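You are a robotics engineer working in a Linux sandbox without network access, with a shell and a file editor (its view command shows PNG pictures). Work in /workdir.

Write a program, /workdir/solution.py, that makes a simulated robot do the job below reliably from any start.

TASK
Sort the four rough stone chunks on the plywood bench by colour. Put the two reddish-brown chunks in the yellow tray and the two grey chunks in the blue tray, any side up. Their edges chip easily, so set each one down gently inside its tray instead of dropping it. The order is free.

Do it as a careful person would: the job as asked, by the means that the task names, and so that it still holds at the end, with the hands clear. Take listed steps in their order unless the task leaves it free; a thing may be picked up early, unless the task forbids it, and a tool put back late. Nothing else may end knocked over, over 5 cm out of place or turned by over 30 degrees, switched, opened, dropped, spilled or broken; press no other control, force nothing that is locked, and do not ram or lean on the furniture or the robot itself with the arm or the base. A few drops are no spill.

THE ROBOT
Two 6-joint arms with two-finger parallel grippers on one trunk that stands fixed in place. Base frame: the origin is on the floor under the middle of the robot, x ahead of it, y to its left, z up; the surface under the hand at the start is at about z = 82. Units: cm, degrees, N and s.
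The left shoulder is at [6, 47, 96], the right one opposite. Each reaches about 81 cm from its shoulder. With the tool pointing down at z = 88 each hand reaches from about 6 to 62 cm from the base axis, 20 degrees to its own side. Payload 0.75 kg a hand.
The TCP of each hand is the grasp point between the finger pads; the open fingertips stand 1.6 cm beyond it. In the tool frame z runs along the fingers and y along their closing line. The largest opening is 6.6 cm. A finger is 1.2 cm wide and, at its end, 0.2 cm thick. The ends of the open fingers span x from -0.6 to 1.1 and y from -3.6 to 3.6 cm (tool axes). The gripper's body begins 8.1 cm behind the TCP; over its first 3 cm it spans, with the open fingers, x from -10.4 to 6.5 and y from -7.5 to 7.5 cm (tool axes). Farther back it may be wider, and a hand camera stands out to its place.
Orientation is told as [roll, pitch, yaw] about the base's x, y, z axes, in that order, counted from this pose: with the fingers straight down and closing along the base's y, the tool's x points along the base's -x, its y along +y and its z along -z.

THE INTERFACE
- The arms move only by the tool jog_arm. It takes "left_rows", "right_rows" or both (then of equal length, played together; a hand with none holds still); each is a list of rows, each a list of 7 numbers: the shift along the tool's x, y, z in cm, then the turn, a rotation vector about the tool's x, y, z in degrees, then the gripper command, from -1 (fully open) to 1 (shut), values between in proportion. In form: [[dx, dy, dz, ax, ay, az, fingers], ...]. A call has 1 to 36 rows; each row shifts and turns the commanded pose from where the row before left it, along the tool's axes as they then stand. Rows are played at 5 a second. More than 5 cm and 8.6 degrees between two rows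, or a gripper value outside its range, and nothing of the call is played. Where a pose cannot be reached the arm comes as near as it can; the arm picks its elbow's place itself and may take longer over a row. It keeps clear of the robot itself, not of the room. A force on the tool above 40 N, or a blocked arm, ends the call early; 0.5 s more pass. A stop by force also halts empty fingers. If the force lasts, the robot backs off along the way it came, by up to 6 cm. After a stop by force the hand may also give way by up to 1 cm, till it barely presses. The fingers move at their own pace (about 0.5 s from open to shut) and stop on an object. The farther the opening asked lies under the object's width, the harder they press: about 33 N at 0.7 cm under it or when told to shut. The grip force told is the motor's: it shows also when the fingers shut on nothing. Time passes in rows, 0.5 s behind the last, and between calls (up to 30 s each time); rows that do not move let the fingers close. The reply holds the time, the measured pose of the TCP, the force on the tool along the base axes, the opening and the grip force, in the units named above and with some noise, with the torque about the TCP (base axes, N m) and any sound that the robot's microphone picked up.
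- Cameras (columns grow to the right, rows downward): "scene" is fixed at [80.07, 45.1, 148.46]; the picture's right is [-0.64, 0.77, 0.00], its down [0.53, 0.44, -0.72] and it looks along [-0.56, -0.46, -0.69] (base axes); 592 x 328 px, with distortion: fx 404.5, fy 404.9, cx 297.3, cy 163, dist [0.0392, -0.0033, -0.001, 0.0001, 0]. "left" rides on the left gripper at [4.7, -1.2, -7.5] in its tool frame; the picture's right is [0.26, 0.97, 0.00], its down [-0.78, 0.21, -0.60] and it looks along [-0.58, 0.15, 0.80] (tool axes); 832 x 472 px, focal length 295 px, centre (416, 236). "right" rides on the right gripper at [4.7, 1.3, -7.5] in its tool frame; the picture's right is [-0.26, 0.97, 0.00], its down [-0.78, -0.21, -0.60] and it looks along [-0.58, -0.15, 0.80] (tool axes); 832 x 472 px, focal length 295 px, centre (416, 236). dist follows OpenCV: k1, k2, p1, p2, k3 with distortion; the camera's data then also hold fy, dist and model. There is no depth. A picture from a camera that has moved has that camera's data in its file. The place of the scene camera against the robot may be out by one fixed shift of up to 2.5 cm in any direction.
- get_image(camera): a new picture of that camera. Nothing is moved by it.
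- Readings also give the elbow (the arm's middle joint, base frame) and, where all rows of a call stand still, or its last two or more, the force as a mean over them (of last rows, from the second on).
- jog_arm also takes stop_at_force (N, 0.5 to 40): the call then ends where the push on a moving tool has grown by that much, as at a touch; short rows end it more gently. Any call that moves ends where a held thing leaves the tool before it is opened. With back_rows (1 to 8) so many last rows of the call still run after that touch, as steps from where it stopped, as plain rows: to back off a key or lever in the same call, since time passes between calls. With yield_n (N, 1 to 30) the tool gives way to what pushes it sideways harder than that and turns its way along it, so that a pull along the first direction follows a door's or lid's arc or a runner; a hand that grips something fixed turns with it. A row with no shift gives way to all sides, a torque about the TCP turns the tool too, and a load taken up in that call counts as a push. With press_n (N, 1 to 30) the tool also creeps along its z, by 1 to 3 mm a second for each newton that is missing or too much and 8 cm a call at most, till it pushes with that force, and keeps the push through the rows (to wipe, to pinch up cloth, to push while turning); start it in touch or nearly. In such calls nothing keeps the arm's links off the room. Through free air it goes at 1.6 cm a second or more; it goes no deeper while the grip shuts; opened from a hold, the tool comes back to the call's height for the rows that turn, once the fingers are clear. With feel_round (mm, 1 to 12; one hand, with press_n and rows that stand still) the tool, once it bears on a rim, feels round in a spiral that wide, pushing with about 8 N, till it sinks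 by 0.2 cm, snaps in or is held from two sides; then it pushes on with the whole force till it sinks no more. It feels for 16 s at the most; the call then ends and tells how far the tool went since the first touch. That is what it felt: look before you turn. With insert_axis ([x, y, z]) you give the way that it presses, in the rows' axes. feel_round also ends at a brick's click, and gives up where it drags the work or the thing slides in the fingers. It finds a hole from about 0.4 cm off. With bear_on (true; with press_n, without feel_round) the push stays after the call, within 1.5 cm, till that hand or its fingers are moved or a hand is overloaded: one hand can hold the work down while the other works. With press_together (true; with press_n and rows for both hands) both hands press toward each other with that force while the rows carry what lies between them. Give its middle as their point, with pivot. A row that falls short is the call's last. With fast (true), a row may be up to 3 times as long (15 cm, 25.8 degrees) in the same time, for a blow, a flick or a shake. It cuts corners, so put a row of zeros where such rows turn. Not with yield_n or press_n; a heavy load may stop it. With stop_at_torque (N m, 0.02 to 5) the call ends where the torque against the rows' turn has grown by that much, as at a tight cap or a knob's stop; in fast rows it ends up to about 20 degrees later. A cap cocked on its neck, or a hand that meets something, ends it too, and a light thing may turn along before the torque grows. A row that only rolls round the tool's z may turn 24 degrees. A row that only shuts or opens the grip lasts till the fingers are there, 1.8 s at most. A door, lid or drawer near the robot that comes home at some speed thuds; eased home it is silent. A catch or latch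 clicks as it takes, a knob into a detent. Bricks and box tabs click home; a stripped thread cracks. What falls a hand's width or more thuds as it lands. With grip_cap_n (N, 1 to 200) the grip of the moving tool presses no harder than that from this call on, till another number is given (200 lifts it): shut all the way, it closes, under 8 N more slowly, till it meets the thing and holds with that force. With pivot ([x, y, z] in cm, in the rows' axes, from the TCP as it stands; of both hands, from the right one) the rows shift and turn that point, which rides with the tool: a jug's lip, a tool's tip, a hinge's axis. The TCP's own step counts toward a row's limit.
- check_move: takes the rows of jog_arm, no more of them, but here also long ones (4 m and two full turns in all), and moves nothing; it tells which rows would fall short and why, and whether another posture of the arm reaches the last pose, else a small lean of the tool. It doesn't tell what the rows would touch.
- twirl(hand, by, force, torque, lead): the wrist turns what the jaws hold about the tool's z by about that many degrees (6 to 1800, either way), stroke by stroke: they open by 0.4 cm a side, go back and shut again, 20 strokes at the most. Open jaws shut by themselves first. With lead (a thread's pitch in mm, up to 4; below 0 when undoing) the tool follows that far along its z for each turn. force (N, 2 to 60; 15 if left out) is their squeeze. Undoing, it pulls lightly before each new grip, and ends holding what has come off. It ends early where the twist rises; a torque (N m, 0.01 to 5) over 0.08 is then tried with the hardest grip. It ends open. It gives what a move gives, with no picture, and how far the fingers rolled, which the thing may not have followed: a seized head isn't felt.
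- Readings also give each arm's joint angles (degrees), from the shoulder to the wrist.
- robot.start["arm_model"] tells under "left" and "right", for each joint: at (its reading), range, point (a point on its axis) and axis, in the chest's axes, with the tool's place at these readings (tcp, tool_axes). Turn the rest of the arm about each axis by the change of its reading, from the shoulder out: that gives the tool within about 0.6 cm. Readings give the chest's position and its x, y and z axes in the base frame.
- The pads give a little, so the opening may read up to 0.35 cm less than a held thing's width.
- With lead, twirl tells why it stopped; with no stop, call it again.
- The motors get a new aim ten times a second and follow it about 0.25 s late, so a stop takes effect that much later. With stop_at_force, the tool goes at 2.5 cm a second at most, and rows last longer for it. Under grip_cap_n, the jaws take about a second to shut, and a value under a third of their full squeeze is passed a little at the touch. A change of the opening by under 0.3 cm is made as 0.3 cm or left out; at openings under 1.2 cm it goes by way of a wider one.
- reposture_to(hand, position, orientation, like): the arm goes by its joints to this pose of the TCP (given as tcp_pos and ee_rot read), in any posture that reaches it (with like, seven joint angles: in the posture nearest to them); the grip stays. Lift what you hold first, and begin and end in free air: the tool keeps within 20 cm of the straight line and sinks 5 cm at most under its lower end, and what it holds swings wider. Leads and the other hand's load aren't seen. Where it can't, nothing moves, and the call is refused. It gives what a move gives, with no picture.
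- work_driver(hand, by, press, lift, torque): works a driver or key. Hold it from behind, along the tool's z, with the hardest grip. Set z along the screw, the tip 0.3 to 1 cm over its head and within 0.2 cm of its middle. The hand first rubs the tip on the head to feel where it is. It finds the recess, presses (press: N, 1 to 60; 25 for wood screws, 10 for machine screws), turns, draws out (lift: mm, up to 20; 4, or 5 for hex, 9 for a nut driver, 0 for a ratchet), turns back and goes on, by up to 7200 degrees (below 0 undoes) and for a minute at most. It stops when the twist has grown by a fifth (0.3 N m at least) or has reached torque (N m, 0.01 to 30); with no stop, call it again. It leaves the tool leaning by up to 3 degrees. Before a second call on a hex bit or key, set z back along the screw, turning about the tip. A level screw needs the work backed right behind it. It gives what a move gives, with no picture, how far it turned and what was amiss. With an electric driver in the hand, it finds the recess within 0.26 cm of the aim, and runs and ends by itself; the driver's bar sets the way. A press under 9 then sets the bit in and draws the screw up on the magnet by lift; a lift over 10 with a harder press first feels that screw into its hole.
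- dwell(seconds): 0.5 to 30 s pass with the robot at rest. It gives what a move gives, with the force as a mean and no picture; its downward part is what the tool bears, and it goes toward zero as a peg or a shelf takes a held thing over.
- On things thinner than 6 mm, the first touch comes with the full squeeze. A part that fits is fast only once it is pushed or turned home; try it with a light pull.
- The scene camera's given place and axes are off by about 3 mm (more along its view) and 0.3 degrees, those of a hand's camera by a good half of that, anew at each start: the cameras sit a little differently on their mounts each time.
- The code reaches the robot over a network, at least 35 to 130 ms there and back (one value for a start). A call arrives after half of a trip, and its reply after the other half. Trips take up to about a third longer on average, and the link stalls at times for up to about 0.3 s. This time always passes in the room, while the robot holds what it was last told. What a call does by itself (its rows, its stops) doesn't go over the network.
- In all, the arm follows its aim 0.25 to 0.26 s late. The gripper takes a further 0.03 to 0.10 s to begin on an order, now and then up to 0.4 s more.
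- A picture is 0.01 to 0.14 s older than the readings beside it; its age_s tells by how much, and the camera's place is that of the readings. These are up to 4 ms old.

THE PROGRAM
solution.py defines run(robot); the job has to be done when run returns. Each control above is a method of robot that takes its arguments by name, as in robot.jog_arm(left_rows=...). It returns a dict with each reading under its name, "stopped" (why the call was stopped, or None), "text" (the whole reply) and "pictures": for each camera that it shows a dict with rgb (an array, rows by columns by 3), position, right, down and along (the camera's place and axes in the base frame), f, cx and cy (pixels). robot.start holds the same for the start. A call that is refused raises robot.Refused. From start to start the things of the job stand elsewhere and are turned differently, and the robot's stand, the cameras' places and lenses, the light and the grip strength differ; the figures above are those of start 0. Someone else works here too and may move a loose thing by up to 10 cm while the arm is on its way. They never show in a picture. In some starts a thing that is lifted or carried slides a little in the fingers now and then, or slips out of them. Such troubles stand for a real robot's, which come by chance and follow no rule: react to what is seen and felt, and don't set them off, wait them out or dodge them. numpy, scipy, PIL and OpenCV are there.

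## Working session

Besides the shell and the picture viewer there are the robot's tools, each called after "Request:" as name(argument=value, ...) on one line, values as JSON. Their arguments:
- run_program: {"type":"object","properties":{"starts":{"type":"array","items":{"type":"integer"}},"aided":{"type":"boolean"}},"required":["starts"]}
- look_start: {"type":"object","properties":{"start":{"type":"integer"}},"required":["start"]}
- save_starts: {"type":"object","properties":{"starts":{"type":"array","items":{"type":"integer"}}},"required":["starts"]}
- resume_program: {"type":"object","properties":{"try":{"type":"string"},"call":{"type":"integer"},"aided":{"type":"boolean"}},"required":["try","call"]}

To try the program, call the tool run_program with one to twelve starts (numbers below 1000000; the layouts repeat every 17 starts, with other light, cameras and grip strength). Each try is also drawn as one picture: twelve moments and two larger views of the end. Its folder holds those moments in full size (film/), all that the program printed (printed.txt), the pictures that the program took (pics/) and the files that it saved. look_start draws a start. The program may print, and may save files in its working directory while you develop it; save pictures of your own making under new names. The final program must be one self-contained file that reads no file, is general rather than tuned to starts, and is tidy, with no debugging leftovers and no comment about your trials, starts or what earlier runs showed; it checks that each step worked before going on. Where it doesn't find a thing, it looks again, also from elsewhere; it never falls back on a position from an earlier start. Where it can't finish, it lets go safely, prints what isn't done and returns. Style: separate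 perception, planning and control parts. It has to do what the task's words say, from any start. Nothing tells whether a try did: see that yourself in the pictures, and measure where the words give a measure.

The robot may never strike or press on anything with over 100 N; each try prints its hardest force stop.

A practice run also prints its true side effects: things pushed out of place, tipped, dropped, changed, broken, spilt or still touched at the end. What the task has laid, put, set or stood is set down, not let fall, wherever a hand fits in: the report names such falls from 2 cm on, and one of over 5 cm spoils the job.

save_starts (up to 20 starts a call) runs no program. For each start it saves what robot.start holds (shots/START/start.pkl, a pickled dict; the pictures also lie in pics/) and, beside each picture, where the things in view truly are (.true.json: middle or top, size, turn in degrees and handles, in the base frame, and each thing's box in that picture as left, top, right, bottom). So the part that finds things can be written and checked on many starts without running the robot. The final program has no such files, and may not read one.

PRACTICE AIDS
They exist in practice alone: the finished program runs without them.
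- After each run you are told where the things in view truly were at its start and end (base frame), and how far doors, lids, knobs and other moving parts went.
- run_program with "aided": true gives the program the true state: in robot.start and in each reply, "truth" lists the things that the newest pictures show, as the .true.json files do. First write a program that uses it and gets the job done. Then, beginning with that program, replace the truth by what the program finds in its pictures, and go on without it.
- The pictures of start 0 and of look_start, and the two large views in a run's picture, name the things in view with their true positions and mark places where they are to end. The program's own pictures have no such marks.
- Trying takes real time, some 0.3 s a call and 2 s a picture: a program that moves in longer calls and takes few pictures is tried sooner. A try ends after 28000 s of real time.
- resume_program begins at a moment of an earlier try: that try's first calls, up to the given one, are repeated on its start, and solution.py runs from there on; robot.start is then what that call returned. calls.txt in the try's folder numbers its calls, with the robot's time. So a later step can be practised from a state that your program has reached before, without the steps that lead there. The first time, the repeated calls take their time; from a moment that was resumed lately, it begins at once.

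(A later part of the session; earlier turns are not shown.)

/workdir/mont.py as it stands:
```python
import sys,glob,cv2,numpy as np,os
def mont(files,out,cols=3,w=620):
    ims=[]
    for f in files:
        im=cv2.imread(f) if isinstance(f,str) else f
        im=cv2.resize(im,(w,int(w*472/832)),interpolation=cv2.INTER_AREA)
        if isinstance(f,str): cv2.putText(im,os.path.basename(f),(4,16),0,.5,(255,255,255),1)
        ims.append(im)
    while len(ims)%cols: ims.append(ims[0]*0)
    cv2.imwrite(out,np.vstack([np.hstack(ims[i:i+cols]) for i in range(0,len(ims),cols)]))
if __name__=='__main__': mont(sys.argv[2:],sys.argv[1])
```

Request:
run_program(starts=[13], aided=true)

```text
start 13: the program ran to its end; ended at 43 s after 38 calls; force stops 0; side effects: none; picture: runs/007_start13/film.png
truly, at the start (base frame, cm): rock sample middle [36.4, 12.6, 83.5], turned -6.0 degrees; parts tray middle [38.5, 35.9, 84.0], turned 121.0 degrees; rock sample middle [34.7, 2.1, 83.5], turned -101.0 degrees; parts tray middle [39.3, -20.0, 84.0], turned -169.0 degrees; rock sample middle [45.0, 7.1, 83.5], turned 178.0 degrees; rock sample middle [45.3, -4.4, 83.5], turned 73.0 degrees; blue servo horn middle [51.5, 31.5, 86.3], turned to -40.0 degrees (shut -80.0, open 80.0); red servo horn middle [52.1, 39.6, 86.3], turned to 50.0 degrees (shut -80.0, open 80.0); servo middle [51.8, 33.0, 83.8], turned -86.0 degrees; servo middle [51.8, 41.0, 83.8], turned -96.0 degrees; servo tester dial middle [65.0, 24.0, 88.2], turned to 0.0 degrees (shut 0.0, open 120.0); circuit board middle [52.0, 15.0, 82.8], turned -92.0 degrees; battery cell middle [51.8, -17.0, 85.2], turned -70.0 degrees; circuit board middle [52.0, -5.0, 82.8], turned -89.0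 degrees; circuit board middle [52.0, 5.0, 82.8], turned -90.0 degrees; black test lead middle [72.5, 44.2, 83.3]
truly, at the end (base frame, cm): rock sample middle [36.4, 12.6, 83.5], turned -6.0 degrees; parts tray middle [38.5, 35.9, 84.0], turned 121.0 degrees; rock sample middle [34.7, 2.1, 83.5], turned -101.0 degrees; parts tray middle [39.3, -20.0, 84.0], turned -169.0 degrees; rock sample middle [45.0, 7.1, 83.5], turned 178.0 degrees; rock sample middle [45.3, -4.4, 83.5], turned 73.0 degrees; circuit board middle [52.0, -5.0, 82.8], turned -89.0 degrees; circuit board middle [52.0, 5.0, 82.8], turned -90.0 degrees; battery cell middle [51.8, -17.0, 85.2], turned -70.0 degrees; red servo horn middle [52.1, 39.6, 86.3], turned to 50.0 degrees (shut -80.0, open 80.0); servo middle [51.8, 41.0, 83.8], turned -96.0 degrees; board programmer safety lid middle [66.3, 4.8, 87.6], turned to -0.0 degrees (shut 0.0, open 100.0); circuit board middle [52.0, 15.0, 82.8], turned -92.0 degrees; first gear motor shaft middle [57.6, 72.5, 83.9], turned to -0.0 degrees (shut 0.0, open 360.0); board programmer firmware dial middle [69.2, -5.6, 87.2], turned to 0.0 degrees (shut 0.0, open 120.0); gear motor middle [57.0, 77.4, 83.9], turned -82.0 degrees
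truly, parts that move: blue servo horn turns from -80 (shut) to 80 (open) degrees: -40 at the start, -40 to -40 on the way, -40 at the end; red servo horn turns from -80 (shut) to 80 (open) degrees: 50 at the start, 50 to 50 on the way, 50 at the end; servo tester dial turns from 0 (shut) to 120 (open) degrees: 0 at the start, 0 to 0 on the way, 0 at the end; first gear motor shaft turns from 0 (shut) to 360 (open) degrees: -0 at the start, -0 to -0 on the way, -0 at the end; cell tester test key slides from 0 (shut) to 3 (open) mm: -0 at the start, -0 to -0 on the way, -0 at the end; encoder test rig handwheel turns from 0 (shut) to 360 (open) degrees: 0 at the start, 0 to 0 on the way, 0 at the end; soldering station switch turns from 0 (shut) to 24 (open) degrees: -0 at the start, -0 to -0 on the way, -0 at the end; soldering station heat dial turns from 0 (shut) to 120 (open) degrees: 0 at the start, 0 to 0 on the way, 0 at the end
left  t 2.2 cmd [ 42.  55. 100.] err [ 0.01 -0.14 -0.36] rot [-0.6  0.8  0.1] F [14.3, 3.1, 3.7] gap 6.59 
left  t 5.2 cmd [42. 58. 92.] err [ 0.26 -0.13  0.59] rot [-0.21 -1.06 -0.91] F [3.1, 1.1, 6.7] gap 6.59 
right  t 7.9 cmd [ 40. -38. 100.] err [0.19 0.24 0.3 ] rot [ 0.6  0.1 -0.1] F [2.4, 0.9, 5.7] gap 6.59 
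right  t 10.9 cmd [ 42. -42.  94.] err [0.15 0.29 0.47] rot [ 0.81 -0.76  0.69] F [1.4, 1.1, 6.1] gap 6.59 
left  t 12.1 cmd [42. 58. 92.] err [ 0.19 -0.13  0.35] rot [-0.41 -0.87 -0.66] F [-0.5, 0.7, 4.3] gap 6.59 
right  t 13.3 cmd [ 42. -42.  94.] err [0.09 0.3  0.37] rot [ 0.9  -0.48  0.27] F [-2.6, 0.2, 2.5] gap 6.59 
left  t 14.6 cmd [42. 58. 92.] err [ 0.14 -0.15  0.33] rot [-0.51 -0.86 -0.56] F [0.3, 0.7, 4.8] gap 5.62 
right  t 16.1 cmd [ 42. -42.  94.] err [0.01 0.3  0.29] rot [ 0.9  -0.19  0.25] F [-7.7, -0.1, 0.0] gap 5.62 
left  t 17.5 cmd [42. 58. 92.] err [ 0.12 -0.15  0.29] rot [-0.7  -0.86 -0.36] F [-1.0, -1.3, 2.3] gap 4.28 
right  t 19.0 cmd [ 42. -42.  94.] err [0.02 0.28 0.28] rot [ 0.8  -0.19  0.35] F [-4.3, 0.1, 2.9] gap 4.28 
left  t 20.2 cmd [42. 58. 92.] err [ 0.16 -0.13  0.25] rot [-0.6  -0.77 -0.09] F [3.2, 1.9, 4.5] gap 2.99 
right  t 21.9 cmd [ 42. -42.  94.] err [0.02 0.26 0.25] rot [ 0.8  -0.09  0.37] F [-5.3, -0.3, 0.6] gap 2.99 
left  t 23.3 cmd [42. 58. 92.] err [ 0.11 -0.11  0.19] rot [-0.6  -0.67 -0.12] F [0.2, 1.0, 3.2] gap 1.58 
right  t 24.7 cmd [ 42. -42.  94.] err [0.05 0.24 0.26] rot [ 0.9  -0.09  0.17] F [-1.3, 0.4, 1.7] gap 1.69 
left  t 26.2 cmd [42. 58. 92.] err [ 0.1  -0.1   0.17] rot [-0.5  -0.67 -0.12] F [-4.5, -0.7, 0.9] gap 0.0 
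right  t 27.6 cmd [ 42. -42.  94.] err [0.04 0.22 0.24] rot [0.9 0.  0.2] F [-5.7, -0.2, -0.3] gap 0.0 
left  t 30.7 cmd [ 42.  58. 104.] err [-0.19 -0.08 -1.33] rot [-1.51  1.19  0.62] F [-0.5, 0.1, -9.2] gap 6.59 
right  t 33.7 cmd [ 42. -42. 104.] err [ 0.04 -0.01 -1.11] rot [ 0.81  1.6  -0.41] F [0.4, -0.4, -8.3] gap 6.55 
right  t 37.1 cmd [ 48.  -2. 104.] err [-0.02 -0.28  0.08] rot [ 0.07  0.4  -0.03] F [-12.6, -21.9, -7.4] gap 6.55 
right  t 38.4 cmd [ 48.  -2. 104.] err [-0.2   0.03  0.15] rot [  0.12 -30.6    0.12] F [-5.6, -6.5, 0.3] gap 6.55 
right  t 41.4 cmd [ 44.  -4. 104.] err [ 0.7  -0.05 -3.76] rot [ -1.25 -29.     0.01] F [16.3, 24.6, 4.9] gap 6.55 
right  t 43.3 cmd [ 44.  -4. 104.] err [ 0.72 -0.08 -1.97] rot [  0.59 -29.7   -0.16] F [4.0, 5.8, 2.3] gap 6.55
```

```bash
cd /workdir; d=$(ls -d runs/* | tail -1); echo $d; cut -c1-300 $d/printed.txt; python3 mont.py /tmp/m.png $(ls $d/pics/*.png | tail -n +4)
```

```text
runs/007_start13
left  t 2.2 cmd [ 42.  55. 100.] err [ 0.01 -0.14 -0.36] rot [-0.6  0.8  0.1] F [14.3, 3.1, 3.7] gap 6.59 
left  t 5.2 cmd [42. 58. 92.] err [ 0.26 -0.13  0.59] rot [-0.21 -1.06 -0.91] F [3.1, 1.1, 6.7] gap 6.59 
right  t 7.9 cmd [ 40. -38. 100.] err [0.19 0.24 0.3 ] rot [ 0.6  0.1 -0.1] F [2.4, 0.9, 5.7] gap 6.59 
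right  t 10.9 cmd [ 42. -42.  94.] err [0.15 0.29 0.47] rot [ 0.81 -0.76  0.69] F [1.4, 1.1, 6.1] gap 6.59 
left  t 12.1 cmd [42. 58. 92.] err [ 0.19 -0.13  0.35] rot [-0.41 -0.87 -0.66] F [-0.5, 0.7, 4.3] gap 6.59 
right  t 13.3 cmd [ 42. -42.  94.] err [0.09 0.3  0.37] rot [ 0.9  -0.48  0.27] F [-2.6, 0.2, 2.5] gap 6.59 
left  t 14.6 cmd [42. 58. 92.] err [ 0.14 -0.15  0.33] rot [-0.51 -0.86 -0.56] F [0.3, 0.7, 4.8] gap 5.62 
right  t 16.1 cmd [ 42. -42.  94.] err [0.01 0.3  0.29] rot [ 0.9  -0.19  0.25] F [-7.7, -0.1, 0.0] gap 5.62 
left  t 17.5 cmd [42. 58. 92.] err [ 0.12 -0.15  0.29] rot [-0.7  -0.86 -0.36] F [-1.0, -1.3, 2.3] gap 4.28 
right  t 19.0 cmd [ 42. -42.  94.] err [0.02 0.28 0.28] rot [ 0.8  -0.19  0.35] F [-4.3, 0.1, 2.9] gap 4.28 
left  t 20.2 cmd [42. 58. 92.] err [ 0.16 -0.13  0.25] rot [-0.6  -0.77 -0.09] F [3.2, 1.9, 4.5] gap 2.99 
right  t 21.9 cmd [ 42. -42.  94.] err [0.02 0.26 0.25] rot [ 0.8  -0.09  0.37] F [-5.3, -0.3, 0.6] gap 2.99 
left  t 23.3 cmd [42. 58. 92.] err [ 0.11 -0.11  0.19] rot [-0.6  -0.67 -0.12] F [0.2, 1.0, 3.2] gap 1.58 
right  t 24.7 cmd [ 42. -42.  94.] err [0.05 0.24 0.26] rot [ 0.9  -0.09  0.17] F [-1.3, 0.4, 1.7] gap 1.69 
left  t 26.2 cmd [42. 58. 92.] err [ 0.1  -0.1   0.17] rot [-0.5  -0.67 -0.12] F [-4.5, -0.7, 0.9] gap 0.0 
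right  t 27.6 cmd [ 42. -42.  94.] err [0.04 0.22 0.24] rot [0.9 0.  0.2] F [-5.7, -0.2, -0.3] gap 0.0 
left  t 30.7 cmd [ 42.  58. 104.] err [-0.19 -0.08 -1.33] rot [-1.51  1.19  0.62] F [-0.5, 0.1, -9.2] gap 6.59 
right  t 33.7 cmd [ 42. -42. 104.] err [ 0.04 -0.01 -1.11] rot [ 0.81  1.6  -0.41] F [0.4, -0.4, -8.3] gap 6.55 
right  t 37.1 cmd [ 48.  -2. 104.] err [-0.02 -0.28  0.08] rot [ 0.07  0.4  -0.03] F [-12.6, -21.9, -7.4] gap 6.55 
right  t 38.4 cmd [ 48.  -2. 104.] err [-0.2   0.03  0.15] rot [  0.12 -30.6    0.12] F [-5.6, -6.5, 0.3] gap 6.55 
right  t 41.4 cmd [ 44.  -4. 104.] err [ 0.7  -0.05 -3.76] rot [ -1.25 -29.     0.01] F [16.3, 24.6, 4.9] gap 6.55 
right  t 43.3 cmd [ 44.  -4. 104.] err [ 0.72 -0.08 -1.97] rot [  0.59 -29.7   -0.16] F [4.0, 5.8, 2.3] gap 6.55 
```

View /tmp/m.png

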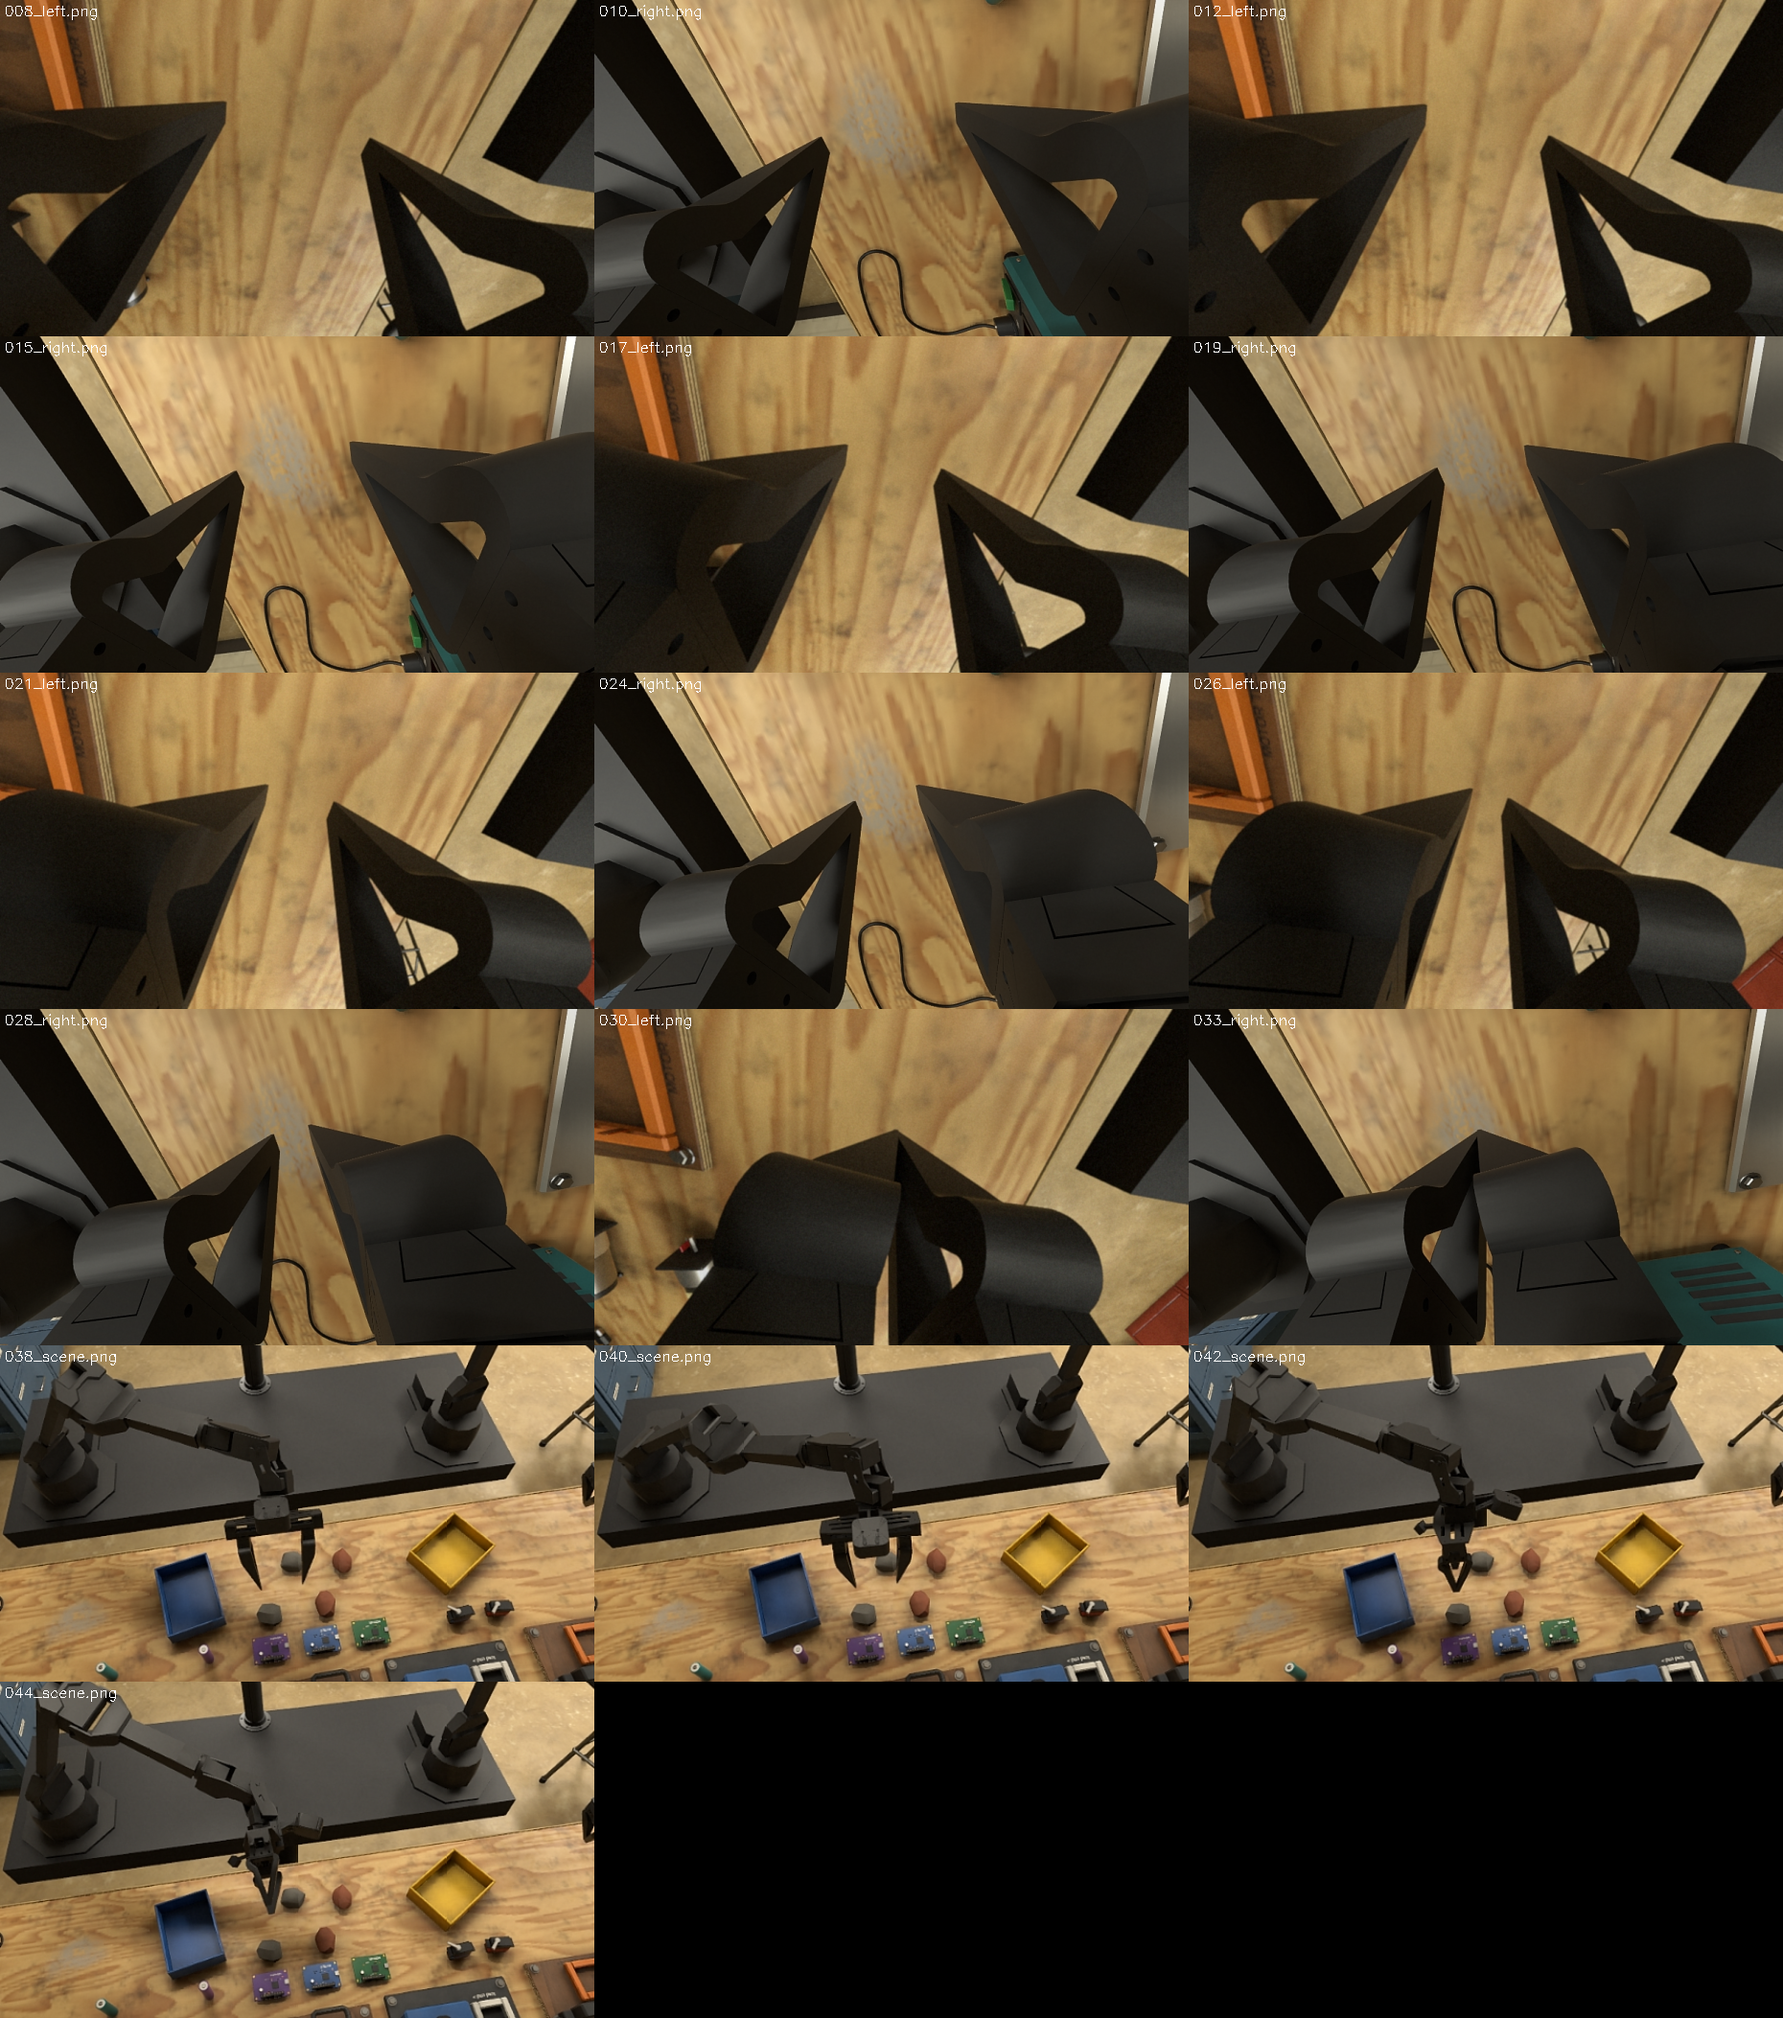

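```bash
cd /workdir; cat > fing.py <<'E'
import pickle,numpy as np,cv2
from scipy.spatial.transform import Rotation as Ro
R0=np.diag([-1.,1.,-1.])
def rot(e): return Ro.from_euler('xyz',e,degrees=True).as_matrix()@R0
L=pickle.load(open('runs/007_start13/log.pkl','rb'))
ims=[]
for e,ax in zip([l for l in L if l['tag']=='side'],[1,1,0,0]):
    p=e['pic'];t=np.array(e['last']['right_tcp_pos']);R=rot(e['last']['right_ee_rot'])
    s=20
    Z,U=np.meshgrid(np.arange(-16,5,1/s),np.arange(-12,12,1/s),indexing='ij')
    P=t+U[...,None]*R[:,ax]+Z[...,None]*R[:,2]-p['position']
    q=P@np.array([p['right'],p['down'],p['along']]).T
    im=cv2.remap(p['rgb'],(q[...,0]/q[...,2]*p['f']+p['cx']).astype('f4'),(q[...,1]/q[...,2]*p['f']+p['cy']).astype('f4'),cv2.INTER_CUBIC)
    im=(255*(im/255.)**.6).astype('u1')[:,:,::-1].copy()
    for k in range(0,480,40): cv2.line(im,(k,0),(k,420),(0,255,0) if k==240 else (200,200,200),1)
    for k in range(0,420,40): cv2.line(im,(0,k),(480,k),(0,255,0) if k==320 else (200,200,200),1)
    ims.append(cv2.resize(im,None,fx=1.7,fy=1.7))
cv2.imwrite('/tmp/m.png',np.vstack([np.hstack(ims[:2]),np.hstack(ims[2:])]))
ims=[]
for e in [l for l in L if l['tag']=='gap' and l['h']=='right'][::1]:
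    im=(255*(e['pic']['rgb']/255.)**.6).astype('u1')[:,:,::-1].copy()
    for k in range(0,832,50): cv2.line(im,(k,0),(k,472),(200,200,200) if k%100 else (0,255,0),1)
    for k in range(0,472,50): cv2.line(im,(0,k),(832,k),(200,200,200) if k%100 else (0,255,0),1)
    ims.append(im)
cv2.imwrite('/tmp/m2.png',np.vstack([np.hstack(ims[i:i+2]) for i in (0,2,4)]))
E
python3 fing.py
```

```text
(no output)
```

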